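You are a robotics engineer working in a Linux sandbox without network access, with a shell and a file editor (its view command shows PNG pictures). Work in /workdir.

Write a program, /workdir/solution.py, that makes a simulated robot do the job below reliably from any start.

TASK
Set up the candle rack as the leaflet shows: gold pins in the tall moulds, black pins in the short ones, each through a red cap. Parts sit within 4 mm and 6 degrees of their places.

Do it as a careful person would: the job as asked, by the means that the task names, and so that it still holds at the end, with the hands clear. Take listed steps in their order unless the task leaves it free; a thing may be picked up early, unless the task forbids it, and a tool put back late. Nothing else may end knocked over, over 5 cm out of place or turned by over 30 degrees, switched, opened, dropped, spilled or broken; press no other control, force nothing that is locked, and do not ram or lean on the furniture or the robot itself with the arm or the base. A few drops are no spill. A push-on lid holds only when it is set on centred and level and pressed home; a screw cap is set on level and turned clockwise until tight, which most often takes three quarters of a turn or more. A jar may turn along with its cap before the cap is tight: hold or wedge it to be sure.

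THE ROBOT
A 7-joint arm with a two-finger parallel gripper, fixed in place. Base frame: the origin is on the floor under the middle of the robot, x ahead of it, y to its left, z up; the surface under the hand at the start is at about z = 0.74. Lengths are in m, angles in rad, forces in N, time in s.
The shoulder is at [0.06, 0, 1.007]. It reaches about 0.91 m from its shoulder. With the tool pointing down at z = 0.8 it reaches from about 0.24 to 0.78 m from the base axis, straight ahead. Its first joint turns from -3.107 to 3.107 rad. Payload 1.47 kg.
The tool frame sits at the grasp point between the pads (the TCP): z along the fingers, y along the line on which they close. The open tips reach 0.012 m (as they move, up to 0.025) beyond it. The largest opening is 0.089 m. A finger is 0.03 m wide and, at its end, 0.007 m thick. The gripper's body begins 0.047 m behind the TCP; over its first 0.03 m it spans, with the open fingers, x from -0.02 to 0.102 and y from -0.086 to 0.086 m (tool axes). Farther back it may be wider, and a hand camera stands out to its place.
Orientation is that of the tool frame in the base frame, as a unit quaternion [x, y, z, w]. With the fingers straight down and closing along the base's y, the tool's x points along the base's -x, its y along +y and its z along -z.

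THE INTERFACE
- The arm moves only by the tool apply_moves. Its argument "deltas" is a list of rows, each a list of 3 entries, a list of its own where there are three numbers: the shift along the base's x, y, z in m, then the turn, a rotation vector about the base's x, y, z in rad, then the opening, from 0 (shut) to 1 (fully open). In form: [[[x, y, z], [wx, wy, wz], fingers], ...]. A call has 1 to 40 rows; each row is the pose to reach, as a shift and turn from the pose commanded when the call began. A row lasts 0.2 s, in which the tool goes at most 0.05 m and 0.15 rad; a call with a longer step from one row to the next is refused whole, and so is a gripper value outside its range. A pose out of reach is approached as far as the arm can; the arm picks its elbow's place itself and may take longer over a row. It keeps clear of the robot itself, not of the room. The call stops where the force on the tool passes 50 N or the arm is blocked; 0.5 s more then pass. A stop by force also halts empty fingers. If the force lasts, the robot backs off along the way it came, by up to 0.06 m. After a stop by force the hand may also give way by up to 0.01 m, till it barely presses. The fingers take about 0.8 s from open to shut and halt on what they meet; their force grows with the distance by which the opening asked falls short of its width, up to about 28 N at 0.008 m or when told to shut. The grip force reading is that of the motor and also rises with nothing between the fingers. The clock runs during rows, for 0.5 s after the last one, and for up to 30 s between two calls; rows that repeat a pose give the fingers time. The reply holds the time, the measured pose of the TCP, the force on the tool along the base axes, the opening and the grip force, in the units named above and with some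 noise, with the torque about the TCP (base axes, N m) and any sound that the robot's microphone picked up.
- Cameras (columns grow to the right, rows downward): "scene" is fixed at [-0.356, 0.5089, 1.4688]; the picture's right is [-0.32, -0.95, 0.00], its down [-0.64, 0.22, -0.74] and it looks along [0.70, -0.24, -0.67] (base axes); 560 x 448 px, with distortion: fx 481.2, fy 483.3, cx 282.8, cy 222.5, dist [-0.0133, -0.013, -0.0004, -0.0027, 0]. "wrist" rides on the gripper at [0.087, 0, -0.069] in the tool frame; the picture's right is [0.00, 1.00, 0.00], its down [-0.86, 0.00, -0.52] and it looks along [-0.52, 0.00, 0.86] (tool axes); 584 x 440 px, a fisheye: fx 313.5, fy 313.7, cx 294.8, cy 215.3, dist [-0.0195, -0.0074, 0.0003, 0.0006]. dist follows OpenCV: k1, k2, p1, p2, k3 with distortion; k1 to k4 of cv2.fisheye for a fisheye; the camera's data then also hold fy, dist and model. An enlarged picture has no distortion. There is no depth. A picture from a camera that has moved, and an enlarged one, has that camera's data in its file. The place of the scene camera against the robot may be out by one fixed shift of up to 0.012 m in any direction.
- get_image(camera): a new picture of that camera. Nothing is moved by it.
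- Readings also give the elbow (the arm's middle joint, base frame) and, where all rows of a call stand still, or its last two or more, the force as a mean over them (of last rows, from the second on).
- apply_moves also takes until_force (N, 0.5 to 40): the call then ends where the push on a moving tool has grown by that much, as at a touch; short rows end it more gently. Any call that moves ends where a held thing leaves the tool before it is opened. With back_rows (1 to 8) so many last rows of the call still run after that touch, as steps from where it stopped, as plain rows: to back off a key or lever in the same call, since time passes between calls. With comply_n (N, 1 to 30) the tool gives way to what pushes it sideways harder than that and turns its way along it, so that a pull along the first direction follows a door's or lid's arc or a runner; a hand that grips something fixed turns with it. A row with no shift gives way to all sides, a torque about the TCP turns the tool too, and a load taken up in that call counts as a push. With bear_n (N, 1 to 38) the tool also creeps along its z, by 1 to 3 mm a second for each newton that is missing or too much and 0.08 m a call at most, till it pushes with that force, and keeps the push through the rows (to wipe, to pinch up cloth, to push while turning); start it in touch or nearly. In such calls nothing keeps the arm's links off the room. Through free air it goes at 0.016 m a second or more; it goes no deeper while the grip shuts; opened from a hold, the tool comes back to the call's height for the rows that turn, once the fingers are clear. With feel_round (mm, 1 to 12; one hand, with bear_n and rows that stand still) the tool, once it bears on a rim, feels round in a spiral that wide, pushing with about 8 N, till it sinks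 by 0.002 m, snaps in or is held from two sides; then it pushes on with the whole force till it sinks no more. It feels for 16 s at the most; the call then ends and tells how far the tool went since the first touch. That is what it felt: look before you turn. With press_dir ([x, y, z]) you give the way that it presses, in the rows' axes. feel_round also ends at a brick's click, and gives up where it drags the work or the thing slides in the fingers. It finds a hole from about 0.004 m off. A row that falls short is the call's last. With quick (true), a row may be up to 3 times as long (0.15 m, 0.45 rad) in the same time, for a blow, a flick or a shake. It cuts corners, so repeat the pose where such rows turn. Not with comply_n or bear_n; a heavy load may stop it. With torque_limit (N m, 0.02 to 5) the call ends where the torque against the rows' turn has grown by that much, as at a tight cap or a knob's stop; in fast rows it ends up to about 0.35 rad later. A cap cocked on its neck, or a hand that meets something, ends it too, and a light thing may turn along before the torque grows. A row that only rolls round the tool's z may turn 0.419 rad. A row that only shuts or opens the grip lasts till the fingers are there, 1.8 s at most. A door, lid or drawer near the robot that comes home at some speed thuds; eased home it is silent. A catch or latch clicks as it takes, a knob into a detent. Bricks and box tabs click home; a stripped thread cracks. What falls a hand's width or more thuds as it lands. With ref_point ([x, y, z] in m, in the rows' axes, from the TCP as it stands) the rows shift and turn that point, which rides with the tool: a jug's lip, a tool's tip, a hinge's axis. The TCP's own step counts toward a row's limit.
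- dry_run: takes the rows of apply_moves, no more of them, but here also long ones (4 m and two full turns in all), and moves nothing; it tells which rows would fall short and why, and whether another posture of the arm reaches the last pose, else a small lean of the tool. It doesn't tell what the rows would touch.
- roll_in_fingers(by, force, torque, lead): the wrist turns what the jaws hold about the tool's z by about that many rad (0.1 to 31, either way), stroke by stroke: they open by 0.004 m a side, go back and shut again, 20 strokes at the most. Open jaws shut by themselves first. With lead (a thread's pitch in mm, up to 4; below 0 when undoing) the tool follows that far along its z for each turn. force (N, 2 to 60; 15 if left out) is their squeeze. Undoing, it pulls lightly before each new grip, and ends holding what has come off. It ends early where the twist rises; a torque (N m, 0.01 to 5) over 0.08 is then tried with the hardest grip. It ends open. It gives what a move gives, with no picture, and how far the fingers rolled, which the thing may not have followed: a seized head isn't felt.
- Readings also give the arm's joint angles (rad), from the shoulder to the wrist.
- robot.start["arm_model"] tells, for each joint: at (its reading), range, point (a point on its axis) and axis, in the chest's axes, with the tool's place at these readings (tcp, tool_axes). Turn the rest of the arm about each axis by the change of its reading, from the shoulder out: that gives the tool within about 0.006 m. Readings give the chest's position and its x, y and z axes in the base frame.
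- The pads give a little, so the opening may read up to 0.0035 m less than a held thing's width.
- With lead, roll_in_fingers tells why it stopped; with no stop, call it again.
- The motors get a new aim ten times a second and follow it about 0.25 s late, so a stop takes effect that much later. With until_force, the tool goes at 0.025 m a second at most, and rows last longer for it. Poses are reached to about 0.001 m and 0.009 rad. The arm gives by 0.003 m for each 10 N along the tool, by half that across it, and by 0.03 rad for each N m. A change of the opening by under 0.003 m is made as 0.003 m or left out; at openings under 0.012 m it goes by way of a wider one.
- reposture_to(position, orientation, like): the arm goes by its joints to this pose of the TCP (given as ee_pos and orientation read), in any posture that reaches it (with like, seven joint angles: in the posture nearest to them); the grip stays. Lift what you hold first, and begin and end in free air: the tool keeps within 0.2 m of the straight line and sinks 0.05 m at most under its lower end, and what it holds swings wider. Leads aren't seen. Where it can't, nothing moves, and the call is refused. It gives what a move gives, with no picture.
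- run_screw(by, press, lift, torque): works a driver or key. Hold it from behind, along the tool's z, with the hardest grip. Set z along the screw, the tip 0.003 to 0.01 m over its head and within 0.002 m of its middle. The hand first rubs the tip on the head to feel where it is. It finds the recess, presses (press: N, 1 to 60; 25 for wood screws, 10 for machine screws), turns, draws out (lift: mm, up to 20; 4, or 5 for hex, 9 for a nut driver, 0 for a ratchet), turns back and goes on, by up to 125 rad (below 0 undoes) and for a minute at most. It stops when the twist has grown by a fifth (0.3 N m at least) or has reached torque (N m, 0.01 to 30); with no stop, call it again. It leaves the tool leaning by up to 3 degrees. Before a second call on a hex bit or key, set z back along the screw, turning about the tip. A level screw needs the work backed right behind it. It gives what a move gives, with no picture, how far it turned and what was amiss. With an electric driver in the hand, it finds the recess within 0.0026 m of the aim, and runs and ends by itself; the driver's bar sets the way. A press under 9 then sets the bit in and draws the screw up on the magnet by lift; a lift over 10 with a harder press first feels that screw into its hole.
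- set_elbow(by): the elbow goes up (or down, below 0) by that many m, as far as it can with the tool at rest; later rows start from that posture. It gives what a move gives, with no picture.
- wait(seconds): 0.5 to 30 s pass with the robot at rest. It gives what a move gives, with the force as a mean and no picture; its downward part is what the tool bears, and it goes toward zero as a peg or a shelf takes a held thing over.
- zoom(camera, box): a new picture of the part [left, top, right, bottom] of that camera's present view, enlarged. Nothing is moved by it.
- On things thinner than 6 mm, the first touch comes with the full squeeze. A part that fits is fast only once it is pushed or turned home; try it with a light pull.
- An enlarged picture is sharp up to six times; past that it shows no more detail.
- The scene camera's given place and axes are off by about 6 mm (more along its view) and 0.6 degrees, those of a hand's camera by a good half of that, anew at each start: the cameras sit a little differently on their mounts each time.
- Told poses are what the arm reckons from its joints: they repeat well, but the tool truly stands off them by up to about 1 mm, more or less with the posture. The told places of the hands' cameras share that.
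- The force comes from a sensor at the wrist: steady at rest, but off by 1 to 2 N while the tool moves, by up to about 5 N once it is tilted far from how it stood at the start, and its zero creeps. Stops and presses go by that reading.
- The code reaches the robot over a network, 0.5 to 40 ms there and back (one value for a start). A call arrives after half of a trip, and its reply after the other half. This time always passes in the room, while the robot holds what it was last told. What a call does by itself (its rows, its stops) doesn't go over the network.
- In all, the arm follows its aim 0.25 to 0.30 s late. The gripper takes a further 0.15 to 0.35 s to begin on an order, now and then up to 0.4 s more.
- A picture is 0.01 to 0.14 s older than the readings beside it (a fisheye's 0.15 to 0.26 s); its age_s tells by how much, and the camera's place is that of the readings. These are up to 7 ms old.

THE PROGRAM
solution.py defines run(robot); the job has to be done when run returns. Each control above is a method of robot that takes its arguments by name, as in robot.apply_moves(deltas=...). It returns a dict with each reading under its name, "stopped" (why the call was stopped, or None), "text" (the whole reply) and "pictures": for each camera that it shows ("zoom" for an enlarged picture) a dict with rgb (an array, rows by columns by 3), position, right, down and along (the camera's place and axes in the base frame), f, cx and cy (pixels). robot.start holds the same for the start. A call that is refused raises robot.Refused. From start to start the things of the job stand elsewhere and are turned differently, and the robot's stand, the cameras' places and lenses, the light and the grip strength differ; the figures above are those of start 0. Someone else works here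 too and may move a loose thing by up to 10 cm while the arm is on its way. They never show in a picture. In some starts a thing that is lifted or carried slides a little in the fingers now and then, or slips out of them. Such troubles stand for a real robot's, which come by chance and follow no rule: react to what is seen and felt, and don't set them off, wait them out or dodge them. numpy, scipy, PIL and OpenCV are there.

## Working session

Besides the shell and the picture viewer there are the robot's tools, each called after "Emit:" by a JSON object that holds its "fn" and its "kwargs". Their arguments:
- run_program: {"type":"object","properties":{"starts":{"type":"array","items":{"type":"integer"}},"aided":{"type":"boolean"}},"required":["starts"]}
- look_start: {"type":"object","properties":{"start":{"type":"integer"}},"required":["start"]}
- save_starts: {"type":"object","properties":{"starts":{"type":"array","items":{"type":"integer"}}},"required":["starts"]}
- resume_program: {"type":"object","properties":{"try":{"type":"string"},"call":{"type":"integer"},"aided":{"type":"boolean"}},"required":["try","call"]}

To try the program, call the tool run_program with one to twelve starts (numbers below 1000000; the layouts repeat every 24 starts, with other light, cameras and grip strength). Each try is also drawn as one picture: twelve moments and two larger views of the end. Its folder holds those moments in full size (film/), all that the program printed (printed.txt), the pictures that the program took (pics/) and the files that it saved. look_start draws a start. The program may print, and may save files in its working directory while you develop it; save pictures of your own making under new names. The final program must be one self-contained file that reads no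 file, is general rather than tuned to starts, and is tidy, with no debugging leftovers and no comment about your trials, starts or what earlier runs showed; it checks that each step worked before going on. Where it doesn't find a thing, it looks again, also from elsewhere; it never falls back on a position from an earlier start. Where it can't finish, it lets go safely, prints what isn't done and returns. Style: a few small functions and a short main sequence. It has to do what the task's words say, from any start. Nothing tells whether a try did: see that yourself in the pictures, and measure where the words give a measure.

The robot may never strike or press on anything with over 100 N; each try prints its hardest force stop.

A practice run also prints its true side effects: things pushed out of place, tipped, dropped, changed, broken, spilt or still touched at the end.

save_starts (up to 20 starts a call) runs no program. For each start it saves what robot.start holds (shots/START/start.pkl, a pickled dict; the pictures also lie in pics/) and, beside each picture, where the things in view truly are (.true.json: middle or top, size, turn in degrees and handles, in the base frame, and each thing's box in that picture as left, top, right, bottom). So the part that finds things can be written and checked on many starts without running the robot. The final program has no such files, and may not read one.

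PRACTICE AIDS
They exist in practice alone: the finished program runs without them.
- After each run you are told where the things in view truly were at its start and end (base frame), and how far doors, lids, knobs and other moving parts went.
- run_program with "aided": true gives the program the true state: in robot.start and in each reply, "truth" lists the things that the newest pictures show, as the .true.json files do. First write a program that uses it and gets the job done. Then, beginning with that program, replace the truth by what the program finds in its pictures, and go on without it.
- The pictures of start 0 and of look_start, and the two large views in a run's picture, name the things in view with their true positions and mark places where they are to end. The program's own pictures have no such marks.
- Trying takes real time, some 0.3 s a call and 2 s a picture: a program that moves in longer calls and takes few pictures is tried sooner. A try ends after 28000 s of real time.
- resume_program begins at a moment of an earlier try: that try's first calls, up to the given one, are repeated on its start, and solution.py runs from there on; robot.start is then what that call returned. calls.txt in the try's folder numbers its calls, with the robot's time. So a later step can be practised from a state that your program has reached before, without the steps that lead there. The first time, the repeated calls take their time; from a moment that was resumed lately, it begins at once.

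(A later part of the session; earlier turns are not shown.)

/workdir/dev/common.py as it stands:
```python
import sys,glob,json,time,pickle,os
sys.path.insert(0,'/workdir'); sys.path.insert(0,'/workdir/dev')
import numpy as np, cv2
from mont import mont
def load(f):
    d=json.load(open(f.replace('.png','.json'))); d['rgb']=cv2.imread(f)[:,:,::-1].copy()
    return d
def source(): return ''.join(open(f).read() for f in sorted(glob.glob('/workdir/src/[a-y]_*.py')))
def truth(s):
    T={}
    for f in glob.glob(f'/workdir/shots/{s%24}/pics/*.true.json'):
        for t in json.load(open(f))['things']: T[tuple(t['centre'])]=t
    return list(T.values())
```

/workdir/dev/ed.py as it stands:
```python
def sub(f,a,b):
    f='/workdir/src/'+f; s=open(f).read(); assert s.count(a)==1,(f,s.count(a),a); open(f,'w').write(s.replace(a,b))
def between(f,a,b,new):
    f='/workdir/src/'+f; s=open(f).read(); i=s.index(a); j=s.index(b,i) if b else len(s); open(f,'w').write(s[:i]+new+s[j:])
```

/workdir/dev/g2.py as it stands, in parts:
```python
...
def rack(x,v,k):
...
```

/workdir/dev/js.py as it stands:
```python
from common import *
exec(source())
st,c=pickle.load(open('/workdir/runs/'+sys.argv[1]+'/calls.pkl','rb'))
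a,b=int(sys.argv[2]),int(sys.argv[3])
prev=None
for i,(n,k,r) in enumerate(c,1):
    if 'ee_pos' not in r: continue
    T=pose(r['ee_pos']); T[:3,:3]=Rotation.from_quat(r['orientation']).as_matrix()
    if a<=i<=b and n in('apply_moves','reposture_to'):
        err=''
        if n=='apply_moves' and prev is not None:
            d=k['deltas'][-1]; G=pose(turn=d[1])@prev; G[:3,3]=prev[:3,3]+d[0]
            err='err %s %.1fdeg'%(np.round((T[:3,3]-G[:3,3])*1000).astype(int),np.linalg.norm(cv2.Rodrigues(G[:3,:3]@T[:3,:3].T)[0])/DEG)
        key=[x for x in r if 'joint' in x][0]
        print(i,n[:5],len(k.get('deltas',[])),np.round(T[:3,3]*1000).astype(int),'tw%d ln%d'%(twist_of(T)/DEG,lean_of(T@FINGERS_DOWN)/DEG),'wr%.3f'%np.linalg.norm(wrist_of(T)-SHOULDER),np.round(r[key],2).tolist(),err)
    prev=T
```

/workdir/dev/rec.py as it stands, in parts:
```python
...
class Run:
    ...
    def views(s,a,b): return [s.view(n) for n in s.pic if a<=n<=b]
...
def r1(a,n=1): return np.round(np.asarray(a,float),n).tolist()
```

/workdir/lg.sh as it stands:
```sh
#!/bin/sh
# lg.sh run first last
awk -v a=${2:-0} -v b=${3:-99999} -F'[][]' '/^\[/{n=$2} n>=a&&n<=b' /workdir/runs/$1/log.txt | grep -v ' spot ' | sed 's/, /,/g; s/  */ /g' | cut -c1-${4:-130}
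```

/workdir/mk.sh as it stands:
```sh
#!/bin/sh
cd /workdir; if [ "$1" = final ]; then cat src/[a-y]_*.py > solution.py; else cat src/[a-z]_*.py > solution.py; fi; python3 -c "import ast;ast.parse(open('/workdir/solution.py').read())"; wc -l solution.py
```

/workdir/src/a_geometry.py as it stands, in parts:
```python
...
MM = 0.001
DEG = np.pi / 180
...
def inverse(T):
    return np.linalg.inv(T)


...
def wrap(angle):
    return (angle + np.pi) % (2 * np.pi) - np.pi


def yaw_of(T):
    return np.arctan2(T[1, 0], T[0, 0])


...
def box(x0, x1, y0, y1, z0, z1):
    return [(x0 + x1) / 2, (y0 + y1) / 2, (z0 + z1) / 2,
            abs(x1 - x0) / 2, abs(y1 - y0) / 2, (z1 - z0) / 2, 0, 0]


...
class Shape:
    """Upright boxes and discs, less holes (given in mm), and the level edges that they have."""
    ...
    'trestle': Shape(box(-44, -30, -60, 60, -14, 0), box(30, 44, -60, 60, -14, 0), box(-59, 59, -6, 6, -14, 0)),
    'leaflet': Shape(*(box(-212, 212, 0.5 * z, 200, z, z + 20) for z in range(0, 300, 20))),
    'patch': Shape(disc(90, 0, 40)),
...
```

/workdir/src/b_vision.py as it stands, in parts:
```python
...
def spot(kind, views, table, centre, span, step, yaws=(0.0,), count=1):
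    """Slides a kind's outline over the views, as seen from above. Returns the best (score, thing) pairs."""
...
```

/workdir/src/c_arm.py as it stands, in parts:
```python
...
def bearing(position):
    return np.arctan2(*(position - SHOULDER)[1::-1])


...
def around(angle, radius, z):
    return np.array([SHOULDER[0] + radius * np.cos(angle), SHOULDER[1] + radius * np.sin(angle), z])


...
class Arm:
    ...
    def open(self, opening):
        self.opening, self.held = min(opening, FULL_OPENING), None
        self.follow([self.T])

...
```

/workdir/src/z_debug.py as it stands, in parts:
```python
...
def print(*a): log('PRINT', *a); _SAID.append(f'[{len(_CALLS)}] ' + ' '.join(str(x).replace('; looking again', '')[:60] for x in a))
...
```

View /workdir/m.png

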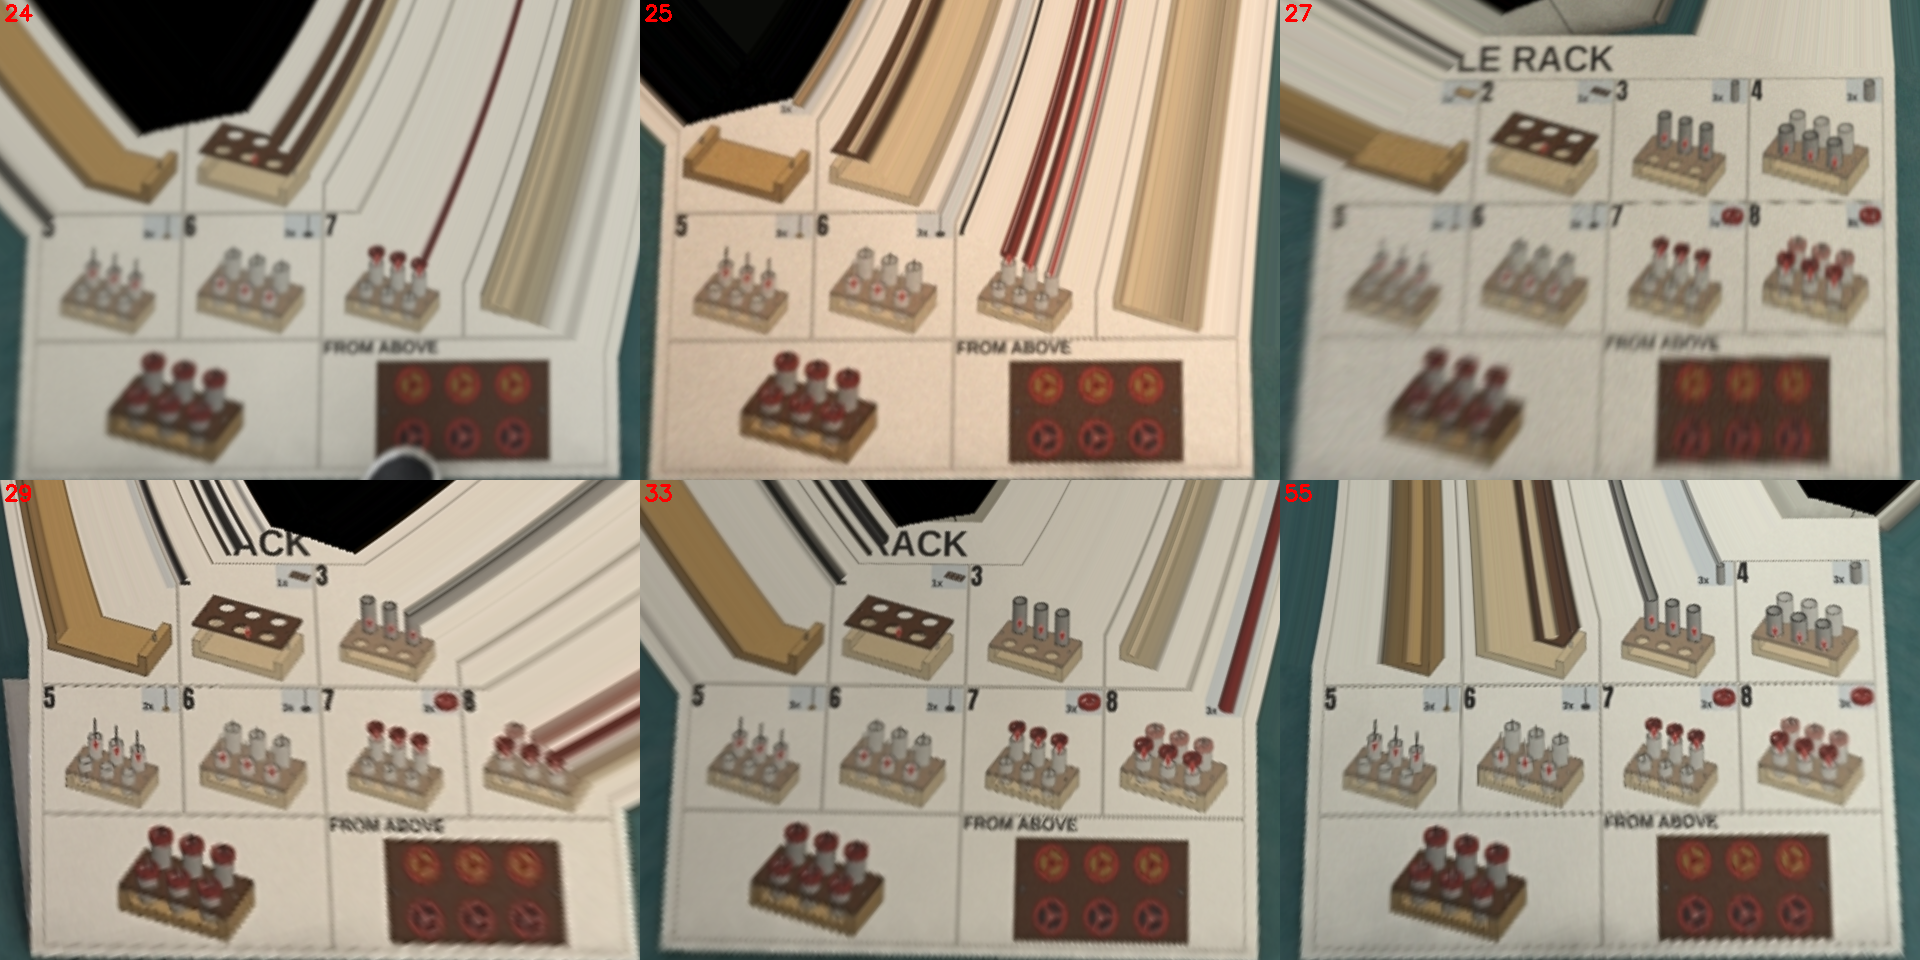

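```bash
cd /workdir; cp -r src old/src_018; cd dev; python3 - <<'E'
from ed import *
sub('a_geometry.py',"box(-212, 212, 0.5 * z","box(-222, 222, 0.5 * z")
E
cd ..; grep -n "leaflet" src/*.py; cd dev; cat > t19.py <<'E'
from rec import *
# leaflet placement with the wider model against the narrower one
for s in (24,25,26,27,28,29,30,32,33,34,35,55):
    R=Run(f'018_start{s}'); S=pickle.load(open(R.dir+'/states.pkl','rb')); st=S[min(S)]
    L=[T for k,T in st['fixed'] if k=='leaflet'][0]; rack=st['built'][0][1]
    vs=[x for x in R.views(1,32) if x.picture.get('model')=='fisheye'][:8]
    c=around(np.mean(st['sector']),.45,0); away=bearing(rack[:3,3])-np.pi/2
    sc,t=spot('leaflet',vs,st['table'],c,.65,4*MM,away+np.arange(-70,70,1.5)*DEG)[0]
    print(s,r1(sc,2),r1((inverse(L)@t.T)[:2,3]/MM),r1(wrap(yaw_of(t.T)-yaw_of(L))/DEG),'rel rack',r1((inverse(rack)@t.T)[:2,3]/MM),r1(wrap(yaw_of(t.T)-yaw_of(rack))/DEG))
E
python3 t19.py
```

```text
src/a_geometry.py:1:"""Sets up the candle rack: plate, moulds, pins and caps, in the order of the leaflet.
src/a_geometry.py:186:    'leaflet': Shape(*(box(-222, 222, 0.5 * z, 200, z, z + 20) for z in range(0, 300, 20))),
src/b_vision.py:183:    'leaflet': ((0.3, 0, 0.7), (0,), 0, lambda r, g, b: min(r, b) > 0.75 * g > 60),
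src/b_vision.py:200:    shape, contrast = SHAPES[kind], 30 if kind == 'leaflet' else 8
src/d_bench.py:75:        """Finds the rack, with its y pointing away from the robot, and the leaflet behind it."""
src/d_bench.py:81:                self.fixed.append(self.find('leaflet', views, away + np.arange(-70, 70, 1.5) * DEG))
24 0.57 [0.0, 0.0] -0.0 rel rack [-41.7, 221.9] -0.6
25 0.66 [0.0, 0.0] 0.0 rel rack [9.3, 126.9] -8.4
26 0.62 [-8.9, -0.4] 0.0 rel rack [-124.6, 242.1] -19.9
27 0.59 [0.0, -0.0] -0.0 rel rack [4.2, 183.0] -6.1
28 0.56 [-8.0, -0.0] -0.0 rel rack [-33.3, 221.3] 3.1
29 0.66 [0.0, 0.0] -0.0 rel rack [-178.5, 111.4] 35.1
30 0.57 [0.0, 0.0] 0.0 rel rack [-64.1, 228.5] -15.0
32 0.72 [14.4, 0.3] -0.0 rel rack [78.2, 226.1] -12.7
33 0.64 [4.0, -0.0] 0.0 rel rack [-16.8, 232.9] 3.0
34 0.68 [-0.0, -0.0] -0.0 rel rack [123.0, 134.4] -1.0
35 0.67 [-5.7, -0.2] -0.0 rel rack [-100.8, 153.6] 14.1
55 0.59 [0.0, 0.0] 0.0 rel rack [-103.3, 109.2] 2.6
```

```bash
cd /workdir/dev; python3 - <<'E'
from ed import *
sub('a_geometry.py',"    'leaflet': Shape(*(box(-222, 222, 0.5 * z, 200, z, z + 20) for z in range(0, 300, 20))),",
"    'leaflet': Shape(box(-212, 212, 0, 200, 0, 20), *(box(-225, 225, z / 2, 200, z, z + 20) for z in range(20, 300, 20))),")
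E
cd ..; ./mk.sh; (echo "SEED = 1; SEATCHECK = False"; cat dev/stress.py) >> solution.py
```

```text
1334 solution.py
```

Emit:
{"fn": "run_program", "kwargs": {"starts": [48,49,50,51,53,54,57,58]}}

```text
start 48: the program ran to its end; ended at 4360 s after 1343 calls; force stops 0; side effects: wax pin on the floor; picture: runs/020_start48/film.png
truly, at the start (base frame, m): candle rack middle [0.506, 0.293, 0.775], turned -45.0 degrees; hole plate middle [0.356, 0.171, 0.758], turned -31.0 degrees; tall candle mould middle [0.205, 0.489, 0.795], turned -135.0 degrees; long wick pin middle [0.663, 0.207, 0.805], turned -157.0 degrees; centring cap middle [0.114, 0.483, 0.746], turned -147.0 degrees; tall candle mould middle [0.65, 0.384, 0.795], turned -141.0 degrees; long wick pin middle [0.697, 0.322, 0.805], turned 81.0 degrees; centring cap middle [0.157, 0.637, 0.746], turned -41.0 degrees; tall candle mould middle [0.328, 0.486, 0.795], turned -162.0 degrees; long wick pin middle [0.668, -0.034, 0.805], turned -139.0 degrees; centring cap middle [0.244, 0.326, 0.746], turned -32.0 degrees; short candle mould middle [0.505, 0.492, 0.776], turned -160.0 degrees; short wick pin middle [0.531, 0.029, 0.786], turned -147.0 degrees; centring cap middle [0.585, -0.113, 0.746], turned 111.0 degrees; short candle mould middle [0.438, 0.529, 0.776], turned -65.0 degrees; short wick pin middle [0.494, -0.04, 0.786], turned -10.0 degrees
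truly, at the end (base frame, m): candle rack middle [0.506, 0.293, 0.775], turned -45.0 degrees; hole plate middle [0.506, 0.293, 0.799], turned -45.0 degrees; tall candle mould middle [0.48, 0.371, 0.82], turned -168.0 degrees; long wick pin middle [0.53, 0.319, 0.834], turned -141.0 degrees; centring cap middle [0.114, 0.483, 0.746], turned -147.0 degrees; tall candle mould middle [0.585, 0.267, 0.82], turned -3.0 degrees; long wick pin middle [0.585, 0.267, 0.834], turned 81.0 degrees; centring cap middle [0.157, 0.637, 0.746], turned -41.0 degrees; tall candle mould middle [0.531, 0.319, 0.82], turned 147.0 degrees; long wick pin middle [0.48, 0.371, 0.834], turned -94.0 degrees; centring cap middle [0.244, 0.326, 0.746], turned -32.0 degrees; short candle mould middle [0.532, 0.215, 0.801], turned -173.0 degrees; short wick pin middle [0.428, 0.32, 0.815], turned -102.0 degrees; centring cap middle [0.585, -0.113, 0.746], turned 111.0 degrees; short candle mould middle [0.481, 0.267, 0.801], turned -50.0 degrees; centring cap middle [0.708, 0.023, 0.746], turned -43.0 degrees
13 said; last ['[1341] Stopped: a black pin could not be put in. Not in place: 1 x black pin, 6 x cap'] calls 1343 real 7119

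start 49: the program ran to its end; ended at 1055 s after 428 calls; force stops 0; side effects: none; picture: runs/020_start49/film.png
truly, at the start (base frame, m): candle rack middle [0.579, 0.32, 0.775], turned 140.0 degrees; hole plate middle [0.379, 0.171, 0.758], turned -44.0 degrees; tall candle mould middle [0.407, 0.458, 0.795], turned -113.0 degrees; long wick pin middle [0.506, 0.028, 0.805], turned 79.0 degrees; centring cap middle [0.042, 0.48, 0.746], turned -72.0 degrees; tall candle mould middle [0.397, 0.62, 0.795], turned -113.0 degrees; long wick pin middle [0.738, 0.015, 0.805], turned -103.0 degrees; centring cap middle [0.191, 0.418, 0.746], turned 125.0 degrees; tall candle mould middle [0.186, 0.574, 0.795], turned 98.0 degrees; long wick pin middle [0.757, 0.084, 0.805], turned 144.0 degrees; centring cap middle [0.134, 0.357, 0.746], turned -39.0 degrees; short candle mould middle [0.458, 0.54, 0.776], turned 29.0 degrees; short wick pin middle [0.516, 0.197, 0.786], turned -108.0 degrees; centring cap middle [0.63, -0.042, 0.746], turned -43.0 degrees; short candle mould middle [0.245, 0.632, 0.776], turned 83.0 degrees; short wick pin middle [0.817, -0.068, 0.786], turned 129.0 degrees
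truly, at the end (base frame, m): candle rack middle [0.579, 0.32, 0.775], turned 140.0 degrees; hole plate middle [0.579, 0.319, 0.799], turned -41.0 degrees; tall candle mould middle [0.545, 0.396, 0.82], turned -138.0 degrees; long wick pin middle [0.546, 0.396, 0.834], turned 114.0 degrees; centring cap middle [0.659, 0.299, 0.872], turned -177.0 degrees; tall candle mould middle [0.659, 0.299, 0.82], turned -169.0 degrees; long wick pin middle [0.604, 0.347, 0.834], turned -69.0 degrees; centring cap middle [0.603, 0.347, 0.872], turned 40.0 degrees; tall candle mould middle [0.603, 0.347, 0.82], turned 28.0 degrees; long wick pin middle [0.659, 0.299, 0.834], turned 163.0 degrees; centring cap middle [0.545, 0.396, 0.872], turned -110.0 degrees; short candle mould middle [0.611, 0.243, 0.801], turned -13.0 degrees; short wick pin middle [0.556, 0.292, 0.815], turned -105.0 degrees; centring cap middle [0.555, 0.291, 0.834], turned -39.0 degrees; short candle mould middle [0.555, 0.292, 0.801], turned 42.0 degrees; short wick pin middle [0.612, 0.243, 0.815], turned 149.0 degrees
1 said; last ['[340] dropped cap'] calls 428 real 839

start 50: the program ran to its end; ended at 2664 s after 932 calls; force stops 0; side effects: none; picture: runs/020_start50/film.png
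truly, at the start (base frame, m): candle rack middle [0.502, 0.353, 0.775], turned -46.0 degrees; hole plate middle [0.358, 0.231, 0.758], turned -52.0 degrees; tall candle mould middle [0.322, 0.664, 0.795], turned 7.0 degrees; long wick pin middle [0.623, 0.149, 0.805], turned 66.0 degrees; centring cap middle [0.206, 0.452, 0.746], turned -54.0 degrees; tall candle mould middle [0.345, 0.467, 0.795], turned -55.0 degrees; long wick pin middle [0.799, 0.159, 0.805], turned -21.0 degrees; centring cap middle [0.089, 0.669, 0.746], turned 58.0 degrees; tall candle mould middle [0.251, 0.389, 0.795], turned 150.0 degrees; long wick pin middle [0.824, 0.252, 0.805], turned -36.0 degrees; centring cap middle [0.137, 0.519, 0.746], turned 61.0 degrees; short candle mould middle [0.204, 0.577, 0.776], turned 124.0 degrees; short wick pin middle [0.594, 0.42, 0.786], turned -72.0 degrees; centring cap middle [0.803, 0.036, 0.746], turned 116.0 degrees; short candle mould middle [0.202, 0.694, 0.776], turned -163.0 degrees; short wick pin middle [0.727, 0.252, 0.786], turned 89.0 degrees
truly, at the end (base frame, m): candle rack middle [0.502, 0.353, 0.775], turned -46.0 degrees; hole plate middle [0.502, 0.352, 0.799], turned -46.0 degrees; tall candle mould middle [0.58, 0.325, 0.82], turned -69.0 degrees; long wick pin middle [0.581, 0.324, 0.834], turned 155.0 degrees; centring cap middle [0.529, 0.378, 0.872], turned -128.0 degrees; tall candle mould middle [0.53, 0.378, 0.82], turned -119.0 degrees; long wick pin middle [0.477, 0.431, 0.834], turned 8.0 degrees; centring cap middle [0.476, 0.327, 0.834], turned 12.0 degrees; tall candle mould middle [0.477, 0.431, 0.82], turned 134.0 degrees; long wick pin middle [0.528, 0.378, 0.834], turned 61.0 degrees; centring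 cap middle [0.58, 0.325, 0.872], turned -27.0 degrees; short candle mould middle [0.425, 0.38, 0.801], turned 94.0 degrees; short wick pin middle [0.528, 0.274, 0.815], turned 171.0 degrees; centring cap middle [0.527, 0.274, 0.834], turned 115.0 degrees; short candle mould middle [0.528, 0.273, 0.801], turned -173.0 degrees; short wick pin middle [0.476, 0.326, 0.815], turned 119.0 degrees
9 said; last ['[777] dropped black pin'] calls 932 real 2629

start 51: the program ran to its end; ended at 5436 s after 1681 calls; force stops 0; side effects: none; picture: runs/020_start51/film.png
truly, at the start (base frame, m): candle rack middle [0.471, 0.018, 0.775], turned -99.0 degrees; hole plate middle [0.279, 0.072, 0.758], turned -85.0 degrees; tall candle mould middle [0.636, 0.29, 0.795], turned -172.0 degrees; long wick pin middle [0.463, -0.213, 0.805], turned 51.0 degrees; centring cap middle [0.282, 0.46, 0.746], turned 168.0 degrees; tall candle mould middle [0.535, 0.343, 0.795], turned 157.0 degrees; long wick pin middle [0.359, -0.259, 0.805], turned 143.0 degrees; centring cap middle [0.498, 0.248, 0.746], turned -94.0 degrees; tall candle mould middle [0.463, 0.469, 0.795], turned 112.0 degrees; long wick pin middle [0.555, -0.289, 0.805], turned 151.0 degrees; centring cap middle [0.37, 0.529, 0.746], turned -138.0 degrees; short candle mould middle [0.3, 0.357, 0.776], turned 148.0 degrees; short wick pin middle [0.583, -0.368, 0.786], turned -66.0 degrees; centring cap middle [0.254, -0.269, 0.746], turned -146.0 degrees; short candle mould middle [0.271, 0.538, 0.776], turned 25.0 degrees; short wick pin middle [0.275, -0.146, 0.786], turned -168.0 degrees
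truly, at the end (base frame, m): candle rack middle [0.471, 0.018, 0.775], turned -99.0 degrees; hole plate middle [0.472, 0.019, 0.799], turned -99.0 degrees; tall candle mould middle [0.508, 0.013, 0.82], turned -166.0 degrees; long wick pin middle [0.499, -0.059, 0.834], turned -109.0 degrees; centring cap middle [0.282, 0.46, 0.746], turned 168.0 degrees; tall candle mould middle [0.52, 0.086, 0.82], turned 133.0 degrees; long wick pin middle [0.521, 0.086, 0.834], turned -166.0 degrees; centring cap middle [0.529, 0.236, 0.746], turned -78.0 degrees; tall candle mould middle [0.498, -0.06, 0.82], turned 25.0 degrees; long wick pin middle [0.508, 0.013, 0.834], turned -173.0 degrees; centring cap middle [0.37, 0.529, 0.746], turned -138.0 degrees; short candle mould middle [0.424, -0.049, 0.801], turned -9.0 degrees; short wick pin middle [0.436, 0.025, 0.815], turned -30.0 degrees; centring cap middle [0.254, -0.269, 0.746], turned -146.0 degrees; short candle mould middle [0.436, 0.025, 0.801], turned -45.0 degrees; short wick pin middle [0.194, -0.073, 0.747], turned -122.0 degrees
20 said; last ['[1679] Stopped: a black pin could not be put in. Not in place: 1 x black pin, 6 x cap'] calls 1681 real 7766

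start 53: the program ran to its end; ended at 6447 s after 1638 calls; force stops 0; side effects: wax mould on the floor; picture: runs/020_start53/film.png
truly, at the start (base frame, m): candle rack middle [0.555, -0.221, 0.775], turned -119.0 degrees; hole plate middle [0.333, -0.208, 0.758], turned -92.0 degrees; tall candle mould middle [0.42, -0.025, 0.795], turned -163.0 degrees; long wick pin middle [0.39, -0.494, 0.805], turned -54.0 degrees; centring cap middle [0.612, 0.016, 0.746], turned 156.0 degrees; tall candle mould middle [0.451, 0.199, 0.795], turned 16.0 degrees; long wick pin middle [0.379, -0.408, 0.805], turned 32.0 degrees; centring cap middle [0.519, 0.029, 0.746], turned -19.0 degrees; tall candle mould middle [0.587, 0.193, 0.795], turned -71.0 degrees; long wick pin middle [0.544, -0.556, 0.805], turned -128.0 degrees; centring cap middle [0.293, 0.186, 0.746], turned 25.0 degrees; short candle mould middle [0.304, 0.045, 0.776], turned 139.0 degrees; short wick pin middle [0.365, -0.612, 0.786], turned 123.0 degrees; centring cap middle [0.444, -0.678, 0.746], turned 113.0 degrees; short candle mould middle [0.652, 0.105, 0.776], turned 64.0 degrees; short wick pin middle [0.633, -0.425, 0.786], turned -60.0 degrees
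truly, at the end (base frame, m): candle rack middle [0.555, -0.221, 0.775], turned -119.0 degrees; hole plate middle [0.556, -0.221, 0.799], turned 61.0 degrees; tall candle mould middle [0.589, -0.24, 0.82], turned -44.0 degrees; long wick pin middle [0.39, -0.494, 0.805], turned -54.0 degrees; centring cap middle [0.625, 0.028, 0.746], turned 154.0 degrees; tall candle mould middle [0.624, -0.173, 0.82], turned -25.0 degrees; long wick pin middle [0.379, -0.408, 0.805], turned 32.0 degrees; centring cap middle [0.53, 0.049, 0.746], turned -15.0 degrees; tall candle mould middle [0.554, -0.304, 0.82], turned -115.0 degrees; long wick pin middle [0.544, -0.556, 0.805], turned -128.0 degrees; centring cap middle [0.293, 0.186, 0.746], turned 25.0 degrees; short candle mould middle [0.56, -0.138, 0.801], turned 110.0 degrees; short wick pin middle [0.365, -0.612, 0.786], turned 123.0 degrees; centring cap middle [0.444, -0.678, 0.746], turned 113.0 degrees; short wick pin middle [0.633, -0.425, 0.786], turned -60.0 degrees; centring cap middle [0.449, -0.571, 0.746], turned -94.0 degrees
14 said; last ['[1636] Stopped: a short mould could not be put in. Not in place: 1 x short mould, 3 x gold pin, 3 x black pin, 6 x cap'] calls 1638 real 9960

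start 54: the program ran to its end; ended at 1752 s after 660 calls; force stops 0; side effects: none; picture: runs/020_start54/film.png
truly, at the start (base frame, m): candle rack middle [0.51, 0.018, 0.775], turned -90.0 degrees; hole plate middle [0.311, 0.005, 0.758], turned -90.0 degrees; tall candle mould middle [0.641, 0.146, 0.795], turned 80.0 degrees; long wick pin middle [0.559, -0.164, 0.805], turned 159.0 degrees; centring cap middle [0.454, 0.506, 0.746], turned 173.0 degrees; tall candle mould middle [0.464, 0.342, 0.795], turned -114.0 degrees; long wick pin middle [0.631, -0.064, 0.805], turned -72.0 degrees; centring cap middle [0.404, 0.208, 0.746], turned -86.0 degrees; tall candle mould middle [0.539, 0.46, 0.795], turned 11.0 degrees; long wick pin middle [0.4, -0.406, 0.805], turned 171.0 degrees; centring cap middle [0.312, 0.187, 0.746], turned -175.0 degrees; short candle mould middle [0.325, 0.283, 0.776], turned 69.0 degrees; short wick pin middle [0.522, -0.349, 0.786], turned -129.0 degrees; centring cap middle [0.398, -0.314, 0.746], turned -176.0 degrees; short candle mould middle [0.555, 0.359, 0.776], turned 76.0 degrees; short wick pin middle [0.337, -0.208, 0.786], turned 124.0 degrees
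truly, at the end (base frame, m): candle rack middle [0.51, 0.018, 0.775], turned -90.0 degrees; hole plate middle [0.511, 0.018, 0.799], turned -90.0 degrees; tall candle mould middle [0.547, 0.018, 0.82], turned 108.0 degrees; long wick pin middle [0.548, -0.058, 0.834], turned -101.0 degrees; centring cap middle [0.475, -0.056, 0.834], turned 83.0 degrees; tall candle mould middle [0.547, 0.092, 0.82], turned -143.0 degrees; long wick pin middle [0.548, 0.018, 0.834], turned -73.0 degrees; centring cap middle [0.547, 0.018, 0.872], turned 169.0 degrees; tall candle mould middle [0.548, -0.058, 0.82], turned -79.0 degrees; long wick pin middle [0.548, 0.092, 0.834], turned -128.0 degrees; centring cap middle [0.547, 0.092, 0.872], turned -160.0 degrees; short candle mould middle [0.474, 0.092, 0.801], turned 40.0 degrees; short wick pin middle [0.474, -0.056, 0.815], turned -116.0 degrees; centring cap middle [0.474, 0.091, 0.834], turned -110.0 degrees; short candle mould middle [0.475, 0.018, 0.801], turned 46.0 degrees; centring cap middle [0.475, 0.017, 0.834], turned -38.0 degrees
7 said; last ['[585] dropped cap'] calls 660 real 1413

start 57: the program ran to its end; ended at 2235 s after 818 calls; force stops 0; side effects: none; picture: runs/020_start57/film.png
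truly, at the start (base frame, m): candle rack middle [0.456, -0.139, 0.775], turned -92.0 degrees; hole plate middle [0.279, -0.086, 0.758], turned -94.0 degrees; tall candle mould middle [0.606, 0.134, 0.795], turned 118.0 degrees; long wick pin middle [0.214, -0.378, 0.805], turned 16.0 degrees; centring cap middle [0.386, 0.117, 0.746], turned 160.0 degrees; tall candle mould middle [0.474, 0.165, 0.795], turned 46.0 degrees; long wick pin middle [0.435, -0.546, 0.805], turned 5.0 degrees; centring cap middle [0.361, 0.343, 0.746], turned -174.0 degrees; tall candle mould middle [0.526, 0.247, 0.795], turned -27.0 degrees; long wick pin middle [0.43, -0.377, 0.805], turned 3.0 degrees; centring cap middle [0.257, 0.23, 0.746], turned 39.0 degrees; short candle mould middle [0.224, 0.347, 0.776], turned -65.0 degrees; short wick pin middle [0.448, -0.432, 0.786], turned -96.0 degrees; centring cap middle [0.323, -0.322, 0.746], turned -141.0 degrees; short candle mould middle [0.501, 0.077, 0.776], turned 55.0 degrees; short wick pin middle [0.26, -0.62, 0.786], turned 164.0 degrees
truly, at the end (base frame, m): candle rack middle [0.456, -0.139, 0.775], turned -92.0 degrees; hole plate middle [0.456, -0.139, 0.799], turned -92.0 degrees; tall candle mould middle [0.491, -0.216, 0.82], turned -59.0 degrees; long wick pin middle [0.498, -0.068, 0.834], turned 89.0 degrees; centring cap middle [0.494, -0.142, 0.872], turned 97.0 degrees; tall candle mould middle [0.497, -0.067, 0.82], turned 29.0 degrees; long wick pin middle [0.491, -0.216, 0.834], turned 33.0 degrees; centring cap middle [0.491, -0.216, 0.872], turned 79.0 degrees; tall candle mould middle [0.494, -0.142, 0.82], turned -104.0 degrees; long wick pin middle [0.494, -0.142, 0.834], turned 31.0 degrees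; centring cap middle [0.497, -0.067, 0.872], turned -54.0 degrees; short candle mould middle [0.422, -0.064, 0.801], turned -141.0 degrees; centring cap middle [0.417, -0.212, 0.834], turned -43.0 degrees; short candle mould middle [0.42, -0.137, 0.801], turned 22.0 degrees; short wick pin middle [0.418, -0.213, 0.815], turned -154.0 degrees; centring cap middle [0.421, -0.137, 0.834], turned -29.0 degrees
9 said; last ['[729] dropped cap'] calls 816 real 1837

start 58: the program ran to its end; ended at 2349 s after 536 calls; force stops 0; side effects: wax mould on the floor; wax mould is still touched; picture: runs/020_start58/film.png
truly, at the start (base frame, m): candle rack middle [0.515, 0.334, 0.775], turned -46.0 degrees; hole plate middle [0.383, 0.194, 0.758], turned -36.0 degrees; tall candle mould middle [0.11, 0.329, 0.795], turned 179.0 degrees; long wick pin middle [0.701, 0.208, 0.805], turned 0.0 degrees; centring cap middle [0.255, 0.5, 0.746], turned 85.0 degrees; tall candle mould middle [0.021, 0.442, 0.795], turned -176.0 degrees; long wick pin middle [0.581, 0.109, 0.805], turned 10.0 degrees; centring cap middle [0.352, 0.465, 0.746], turned 36.0 degrees; tall candle mould middle [0.182, 0.374, 0.795], turned 117.0 degrees; long wick pin middle [0.707, -0.019, 0.805], turned 156.0 degrees; centring cap middle [0.209, 0.6, 0.746], turned 104.0 degrees; short candle mould middle [0.2, 0.27, 0.776], turned -56.0 degrees; short wick pin middle [0.673, -0.106, 0.786], turned -44.0 degrees; centring cap middle [0.742, -0.138, 0.746], turned -33.0 degrees; short candle mould middle [0.297, 0.374, 0.776], turned 124.0 degrees; short wick pin middle [0.839, -0.022, 0.786], turned -112.0 degrees
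truly, at the end (base frame, m): candle rack middle [0.515, 0.334, 0.775], turned -46.0 degrees; hole plate middle [0.516, 0.334, 0.799], turned -46.0 degrees; centring cap middle [0.255, 0.5, 0.746], turned 85.0 degrees; tall candle mould middle [0.041, 0.53, 0.946], turned -152.0 degrees; long wick pin middle [0.581, 0.109, 0.805], turned 10.0 degrees; centring cap middle [0.352, 0.465, 0.746], turned 36.0 degrees; tall candle mould middle [0.492, 0.413, 0.82], turned 85.0 degrees; centring cap middle [0.209, 0.6, 0.746], turned 104.0 degrees; short candle mould middle [0.2, 0.27, 0.776], turned -56.0 degrees; short candle mould middle [0.297, 0.374, 0.776], turned 124.0 degrees; short candle mould middle [0.158, 0.471, 0.776], turned 5.0 degrees; short wick pin middle [0.488, 0.041, 0.786], turned -163.0 degrees
12 said; last ['[535] Stopped: a tall mould could not be put in. Not in place: 2 x tall mould, 3 x short mould, 3 x gold pin, 3 x black pin'] calls 536 real 4020
```

```bash
cd /workdir; for s in 48 53 58; do echo == $s; ./lg.sh 020_start$s 0 9999 150 | grep -E 'PRINT|held.* to |ROOM|surveyed|DROP|STOP' ; done
```

```text
== 48
[33] surveyed; missing [] []
[99] DROP tall mould at [646.1,382.4,900.8] tilt -4
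[100] PRINT dropped tall mould
[130] surveyed; missing [] [('tall mould',1)]
[137] held twist -54 lean -2 w 0.0432 to [339.0,503.0] posture 1 twist 0 lean 0
[151] held twist 0 lean 47 w 0.0432 to [312.0,455.0] posture 0 twist 28 lean -41
[303] DROP black pin at [488.0,-39.4,871.3] tilt -6
[304] PRINT dropped black pin
[411] surveyed; missing ['black pin'] []
[440] DROP black pin at [776.3,142.7,919.8] axis [-0.27,-0.08,0.96] tilt 17
[441] PRINT dropped black pin
[512] surveyed; missing [] [('black pin',1)]
[529] ROOM black pin at [551.3,232.6,827.5] axis [0.74,0.64,0.19] r 0.544
[532] PRINT the black pin is not where it was
[663] surveyed; missing ['black pin'] []
[663] PRINT no black pin is to be seen
[795] surveyed; missing ['black pin'] []
[795] PRINT no black pin is to be seen
[917] surveyed; missing ['black pin'] []
[917] PRINT no black pin is to be seen
[1044] surveyed; missing ['black pin'] []
[1044] PRINT no black pin is to be seen
[1173] surveyed; missing [] [('black pin',1)]
[1173] ROOM black pin at [547.4,236.7,827.1] axis [0.66,0.73,0.2] r 0.542
[1174] PRINT the hand has no room at the black pin
[1218] surveyed; missing [] [('black pin',1)]
[1218] ROOM black pin at [546.9,235.8,826.3] axis [0.63,0.76,0.17] r 0.541
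[1219] PRINT the hand has no room at the black pin
[1259] surveyed; missing [] [('black pin',1)]
[1259] ROOM black pin at [546.8,236.2,826.5] axis [0.62,0.77,0.17] r 0.541
[1260] PRINT the hand has no room at the black pin
[1336] surveyed; missing [] [('black pin',1)]
[1336] ROOM black pin at [545.1,235.6,814.5] axis [0.63,0.77,-0.11] r 0.539
[1341] PRINT the hand has no room at the black pin
[1341] PRINT Stopped: a black pin could not be put in. Not in place: 1 x black pin,6 x cap
== 53
[35] surveyed; missing [] []
[64] DROP tall mould at [426.3,-24.7,921.1] axis [-0.15,-0.0,0.99] tilt 8
[65] PRINT dropped tall mould
[99] surveyed; missing [] [('tall mould',1)]
[135] DROP tall mould at [592.3,193.9,898.4] tilt 7
[136] PRINT dropped tall mould
[175] surveyed; missing [] [('tall mould',1),('tall mould',1)]
[182] held twist -6 lean -27 w 0.0436 to [517.0,203.0] posture 0 twist -40 lean 60
[213] held twist -7 lean 0 w 0.0428 to [715.0,213.0] posture 1 twist 119 lean 0
[229] held twist -61 lean 47 w 0.0432 to [672.0,247.0] posture 0 twist 82 lean -41
[243] DROP tall mould at [678.2,251.8,932.3] axis [-0.16,-0.05,0.99] tilt 10
[244] PRINT dropped tall mould
[273] surveyed; missing [] [('tall mould',1)]
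[280] held twist -18 lean 17 w 0.0436 to [663.0,241.0] posture 1 twist 122 lean 14
[295] held twist -62 lean 46 w 0.0432 to [617.0,272.0] posture 0 twist -70 lean -42
[296] STOP stopped in row 7: the held thing left the tool; the commanded pose is now the measured one [0.6008,0.2831,0.8478]
[296] PRINT the tall mould slipped out of the fingers
[327] surveyed; missing [] [('tall mould',1)]
[336] held twist -61 lean 47 w 0.0432 to [617.0,272.0] posture 0 twist -69 lean -42
[421] DROP short mould at [654.1,105.5,878.8] tilt 4
[422] PRINT dropped short mould
[559] surveyed; missing ['short mould','black pin'] []
[559] PRINT no short mould is to be seen
[713] surveyed; missing ['short mould','black pin'] []
[713] PRINT no short mould is to be seen
[855] surveyed; missing ['short mould','black pin'] []
[855] PRINT no short mould is to be seen
[1016] surveyed; missing ['short mould','black pin'] []
[1016] PRINT no short mould is to be seen
[1167] surveyed; missing ['short mould','black pin'] []
[1167] PRINT no short mould is to be seen
[1311] surveyed; missing ['short mould','black pin'] []
[1311] PRINT no short mould is to be seen
[1473] surveyed; missing ['short mould','black pin'] []
[1473] PRINT no short mould is to be seen
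[1636] surveyed; missing ['short mould','black pin'] []
[1636] PRINT no short mould is to be seen
[1636] PRINT Stopped: a short mould could not be put in. Not in place: 1 x short mould,3 x gold pin,3 x black pin,6 x cap
== 58
[32] surveyed; missing [] []
[41] DROP plate at [382.9,194.5,891.0] tilt -1
[42] PRINT dropped plate
[62] surveyed; missing [] []
[87] DROP tall mould at [107.9,320.7,894.2] axis [0.05,0.18,0.98] tilt -11
[88] PRINT dropped tall mould
[290] surveyed; missing ['tall mould'] []
[315] DROP tall mould at [20.8,441.8,923.8] tilt 0
[316] PRINT dropped tall mould
[517] surveyed; missing ['tall mould'] [('tall mould',1)]
[527] held twist 31 lean 42 w 0.0437 to [41.0,540.0] posture 0 twist 41 lean -42
[528] STOP stopped in row 38: the arm was blocked (arm near the robot's body); the commanded pose is now the measured one [0.0294,0.5419,0.9646]
[528] PRINT stopped in row 38: the arm was blocked (arm near the robot's body); the commanded pose is now the measured one
[529] STOP stopped in row 2: the arm was blocked (arm near the robot's body); the commanded pose is now the measured one [0.0294,0.5418,0.9654]
[529] PRINT stopped in row 2: the arm was blocked (arm near the robot's body); the commanded pose is now the measured one
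[530] STOP stopped in row 3: the arm was blocked (arm near the robot's body); the commanded pose is now the measured one [0.0297,0.5421,0.966]
[530] PRINT stopped in row 3: the arm was blocked (arm near the robot's body); the commanded pose is now the measured one
[531] STOP stopped in row 2: the arm was blocked (arm near the robot's body); the commanded pose is now the measured one [0.0297,0.5421,0.9658]
[531] PRINT stopped in row 2: the arm was blocked (arm near the robot's body); the commanded pose is now the measured one
[532] STOP stopped in row 3: the arm was blocked (arm near the robot's body); the commanded pose is now the measured one [0.0297,0.5421,0.9659]
[532] PRINT stopped in row 3: the arm was blocked (arm near the robot's body); the commanded pose is now the measured one
[533] STOP stopped in row 2: the arm was blocked (arm near the robot's body); the commanded pose is now the measured one [0.0298,0.5421,0.9655]
[533] PRINT stopped in row 2: the arm was blocked (arm near the robot's body); the commanded pose is now the measured one
[534] STOP stopped in row 3: the arm was blocked (arm near the robot's body); the commanded pose is now the measured one [0.0298,0.5422,0.9661]
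[534] PRINT stopped in row 3: the arm was blocked (arm near the robot's body); the commanded pose is now the measured one
[535] STOP stopped in row 3: the arm was blocked (arm near the robot's body); the commanded pose is now the measured one [0.0298,0.5423,0.9659]
[535] PRINT stopped in row 3: the arm was blocked (arm near the robot's body); the commanded pose is now the measured one
[535] PRINT Stopped: a tall mould could not be put in. Not in place: 2 x tall mould,3 x short mould,3 x gold pin,3 x black pin,6 x cap
[536] STOP stopped in row 3: the arm was blocked (arm near the robot's body); the commanded pose is now the measured one [0.0297,0.5417,0.9667]
```

```bash
cd /workdir; for s in 51 50 54 57; do echo == $s; ./lg.sh 020_start$s 0 9999 150 | grep -E 'PRINT|held.* to |ROOM|surveyed|DROP|STOP' | grep -v 'PRINT dropped' ; done; cd dev; python3 js.py 020_start58 520 530
```

```text
== 51
[32] surveyed; missing [] []
[43] DROP plate at [277.9,73.0,884.7] tilt -1
[66] surveyed; missing [] []
[115] DROP tall mould at [463.9,469.6,880.3] tilt 3
[146] surveyed; missing [] [('tall mould',1)]
[171] held twist -4 lean 0 w 0.0437 to [564.0,470.0] posture 1 twist 119 lean 0
[172] STOP stopped in row 6: the held thing left the tool; the commanded pose is now the measured one [0.5233,0.5258,0.8344]
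[172] PRINT the tall mould slipped out of the fingers
[202] surveyed; missing [] [('tall mould',1)]
[209] held twist -4 lean 0 w 0.0433 to [564.0,470.0] posture 1 twist 119 lean 0
[224] held twist -61 lean 47 w 0.0437 to [510.0,483.0] posture 0 twist 86 lean -42
[293] DROP short mould at [296.3,350.9,913.2] axis [0.11,0.19,0.98] tilt -13
[322] surveyed; missing [] [('short mould',1)]
[350] held twist 44 lean 38 w 0.0441 to [353.0,273.0] posture 0 twist 1 lean -49
[359] PRINT the short mould is not where it was
[388] surveyed; missing [] [('short mould',2)]
[395] held twist -48 lean 55 w 0.0437 to [439.0,407.0] posture 1 twist 0 lean -35
[409] held twist 0 lean 46 w 0.0441 to [415.0,380.0] posture 0 twist 12 lean -42
[426] DROP short mould at [414.0,378.1,874.8] tilt -1
[450] surveyed; missing [] []
[458] STOP stopped in row 8: the held thing left the tool; the commanded pose is now the measured one [0.4238,0.3508,0.9046]
[458] PRINT the short mould slipped out of the fingers
[486] surveyed; missing [] [('short mould',1)]
[498] held twist 50 lean 43 w 0.0441 to [392.0,289.0] posture 0 twist 3 lean -42
[563] DROP gold pin at [479.3,-220.7,935.9] axis [-0.24,0.14,0.96] tilt 16
[596] surveyed; missing [] [('gold pin',1)]
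[623] held twist 0 lean 0 w 0.0036 to [404.0,-329.0] posture 1 twist 121 lean 0
[639] held twist -59 lean 48 w 0.004 to [411.0,-265.0] posture 0 twist 6 lean -48
[652] STOP stopped in row 7: the held thing left the tool; the commanded pose is now the measured one [0.4106,-0.2637,0.9514]
[652] PRINT the gold pin slipped out of the fingers
[675] surveyed; missing [] []
[706] DROP black pin at [263.2,-139.1,862.7] axis [0.22,-0.13,0.97] tilt -15
[803] surveyed; missing ['black pin'] []
[840] PRINT no black pin is to be seen
[940] surveyed; missing ['black pin'] []
[940] PRINT no black pin is to be seen
[1046] surveyed; missing ['black pin'] []
[1046] PRINT no black pin is to be seen
[1152] surveyed; missing ['black pin'] []
[1152] PRINT no black pin is to be seen
[1258] surveyed; missing ['black pin'] []
[1258] PRINT no black pin is to be seen
[1362] surveyed; missing ['black pin'] []
[1362] PRINT no black pin is to be seen
[1467] surveyed; missing ['black pin'] []
[1467] PRINT no black pin is to be seen
[1573] surveyed; missing ['black pin'] []
[1573] PRINT no black pin is to be seen
[1679] surveyed; missing ['black pin'] []
[1679] PRINT no black pin is to be seen
[1679] PRINT Stopped: a black pin could not be put in. Not in place: 1 x black pin,6 x cap
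== 50
[32] surveyed; missing [] []
[44] DROP plate at [357.2,230.6,876.9] tilt 0
[66] surveyed; missing [] []
[207] DROP short mould at [201.9,695.1,900.3] tilt 3
[236] surveyed; missing [] [('short mould',2)]
[244] held twist 2 lean 54 w 0.0437 to [301.0,570.0] posture 1 twist -57 lean -35
[256] held twist -61 lean 47 w 0.0437 to [272.0,583.0] posture 0 twist -68 lean -41
[298] DROP gold pin at [647.6,156.0,907.3] axis [-0.36,-0.09,0.93] tilt 22
[372] surveyed; missing [] [('gold pin',1)]
[395] held twist -3 lean 32 w 0.0041 to [360.0,565.0] posture 0 twist -2 lean 32
[410] DROP gold pin at [346.3,536.8,923.5] axis [0.09,0.15,0.98] tilt -10
[448] surveyed; missing [] [('gold pin',1),('gold pin',1)]
[458] held twist -2 lean 48 w 0.0041 to [323.0,539.0] posture 0 twist 69 lean -49
[489] held twist 0 lean 0 w 0.0037 to [608.0,174.0] posture 1 twist -123 lean 0
[502] held twist 59 lean 48 w 0.0041 to [588.0,112.0] posture 0 twist -99 lean -48
[503] STOP stopped in row 7: the held thing left the tool; the commanded pose is now the measured one [0.5871,0.11,0.8353]
[503] PRINT the gold pin slipped out of the fingers
[580] surveyed; missing [] [('gold pin',1)]
[593] held twist 60 lean 49 w 0.0041 to [588.0,112.0] posture 0 twist -100 lean -48
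[607] STOP stopped in row 7: the held thing left the tool; the commanded pose is now the measured one [0.589,0.1111,0.9542]
[607] PRINT the gold pin slipped out of the fingers
[628] surveyed; missing [] []
[668] DROP black pin at [528.5,366.6,894.6] axis [0.19,0.2,0.96] tilt -16
[706] surveyed; missing [] [('black pin',1)]
[729] held twist 5 lean 14 w 0.0041 to [415.0,584.0] posture 1 twist 119 lean 15
[744] held twist -58 lean 48 w 0.0041 to [370.0,583.0] posture 0 twist 85 lean -51
[746] STOP stopped in row 22: the held thing left the tool; the commanded pose is now the measured one [0.344,0.5789,0.9467]
[746] PRINT the black pin slipped out of the fingers
[767] surveyed; missing [] []
[776] DROP black pin at [310.4,597.7,928.1] axis [-0.18,-0.33,0.93] tilt 22
[797] surveyed; missing [] []
== 54
[32] surveyed; missing [] []
[83] DROP tall mould at [641.8,146.8,889.5] tilt 2
[106] surveyed; missing [] []
[167] DROP short mould at [587.8,243.7,874.1] tilt 6
[197] surveyed; missing [] [('short mould',1)]
[230] held twist -3 lean 45 w 0.0441 to [595.0,272.0] posture 0 twist 61 lean -42
[260] DROP gold pin at [569.7,-166.7,924.6] axis [-0.18,0.04,0.98] tilt 10
[292] surveyed; missing [] [('gold pin',1)]
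[331] PRINT a finger met something at the gold pin
[364] surveyed; missing [] [('gold pin',1)]
[371] held twist 2 lean 0 w 0.0039 to [459.0,-544.0] posture 1 twist 119 lean 0
[387] held twist -61 lean 48 w 0.0039 to [480.0,-483.0] posture 0 twist -84 lean -48
[435] DROP black pin at [433.9,-156.9,902.7] tilt 3
[457] surveyed; missing [] []
[482] DROP black pin at [521.5,-348.0,870.4] tilt -1
[504] surveyed; missing [] []
[584] DROP cap at [391.3,-305.2,912.9] axis [0.37,-0.37,0.85] tilt -32
[606] surveyed; missing [] []
== 57
[36] surveyed; missing [] []
[102] DROP tall mould at [608.7,136.0,901.9] tilt 6
[133] surveyed; missing [] [('tall mould',1)]
[140] held twist 31 lean 0 w 0.0436 to [719.0,202.0] posture 1 twist 119 lean 0
[155] held twist -61 lean 47 w 0.0432 to [676.0,237.0] posture 0 twist 83 lean -41
[188] DROP short mould at [349.6,217.3,846.8] axis [0.15,0.08,0.99] tilt -9
[217] surveyed; missing [] [('short mould',1)]
[262] held twist -18 lean -1 w 0.044 to [532.0,330.0] posture 1 twist 0 lean 0
[270] PRINT the short mould is not where it was
[300] surveyed; missing [] [('short mould',1)]
[311] held twist 0 lean 47 w 0.0432 to [502.0,310.0] posture 0 twist -34 lean -41
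[321] PRINT the short mould is not where it was
[342] surveyed; missing [] []
[351] DROP short mould at [437.3,326.9,899.6] tilt 0
[383] surveyed; missing [] [('short mould',1)]
[390] held twist 21 lean -29 w 0.0436 to [507.0,337.0] posture 0 twist -7 lean 59
[477] DROP black pin at [435.4,-418.0,888.1] axis [0.24,-0.24,0.94] tilt -20
[500] surveyed; missing [] []
[546] DROP black pin at [256.9,-604.7,883.8] axis [0.05,-0.16,0.99] tilt -10
[570] surveyed; missing [] []
[640] DROP cap at [325.5,-327.4,909.0] axis [-0.1,0.39,0.92] tilt 23
[663] surveyed; missing [] []
[676] held twist 53 lean 54 w 0.0512 to [583.0,156.0] posture 1 twist -28 lean -35
[728] DROP cap at [461.5,-359.0,881.3] axis [0.39,-0.4,0.83] tilt -34
[761] surveyed; missing [] [('cap',1)]
[791] held twist -32 lean 60 w 0.0516 to [576.0,158.0] posture 0 twist -2 lean -29
522 apply 11 [102 370 828] tw31 ln49 wr0.277 [1.96, 0.09, -0.92, 2.57, 1.19, 1.06, -2.09] err [ 0  0 -1] 0.1deg
525 apply 5 [101 370 813] tw31 ln49 wr0.280 [1.93, 0.18, -0.89, 2.55, 1.24, 1.09, -2.13] err [0 0 0] 0.3deg
526 apply 39 [101 370 779] tw31 ln49 wr0.285 [1.9, 0.35, -0.85, 2.52, 1.37, 1.16, -2.26] err [0 0 0] 0.2deg
527 apply 5 [101 370 779] tw31 ln49 wr0.284 [1.9, 0.35, -0.85, 2.52, 1.36, 1.16, -2.26] err [0 0 0] 0.0deg
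528 apply 40 [ 29 542 965] tw41 ln40 wr0.637 [1.88, 0.9, -0.18, 0.79, -0.28, 2.05, -0.68] err [1 3 0] 1.6deg
529 apply 13 [ 29 542 965] tw41 ln40 wr0.636 [1.88, 0.9, -0.18, 0.78, -0.28, 2.05, -0.68] err [  2 -11 130] 1.7deg
530 apply 13 [ 30 542 966] tw41 ln40 wr0.637 [1.88, 0.9, -0.18, 0.78, -0.28, 2.05, -0.68] err [  2 -11 131] 1.7deg
```

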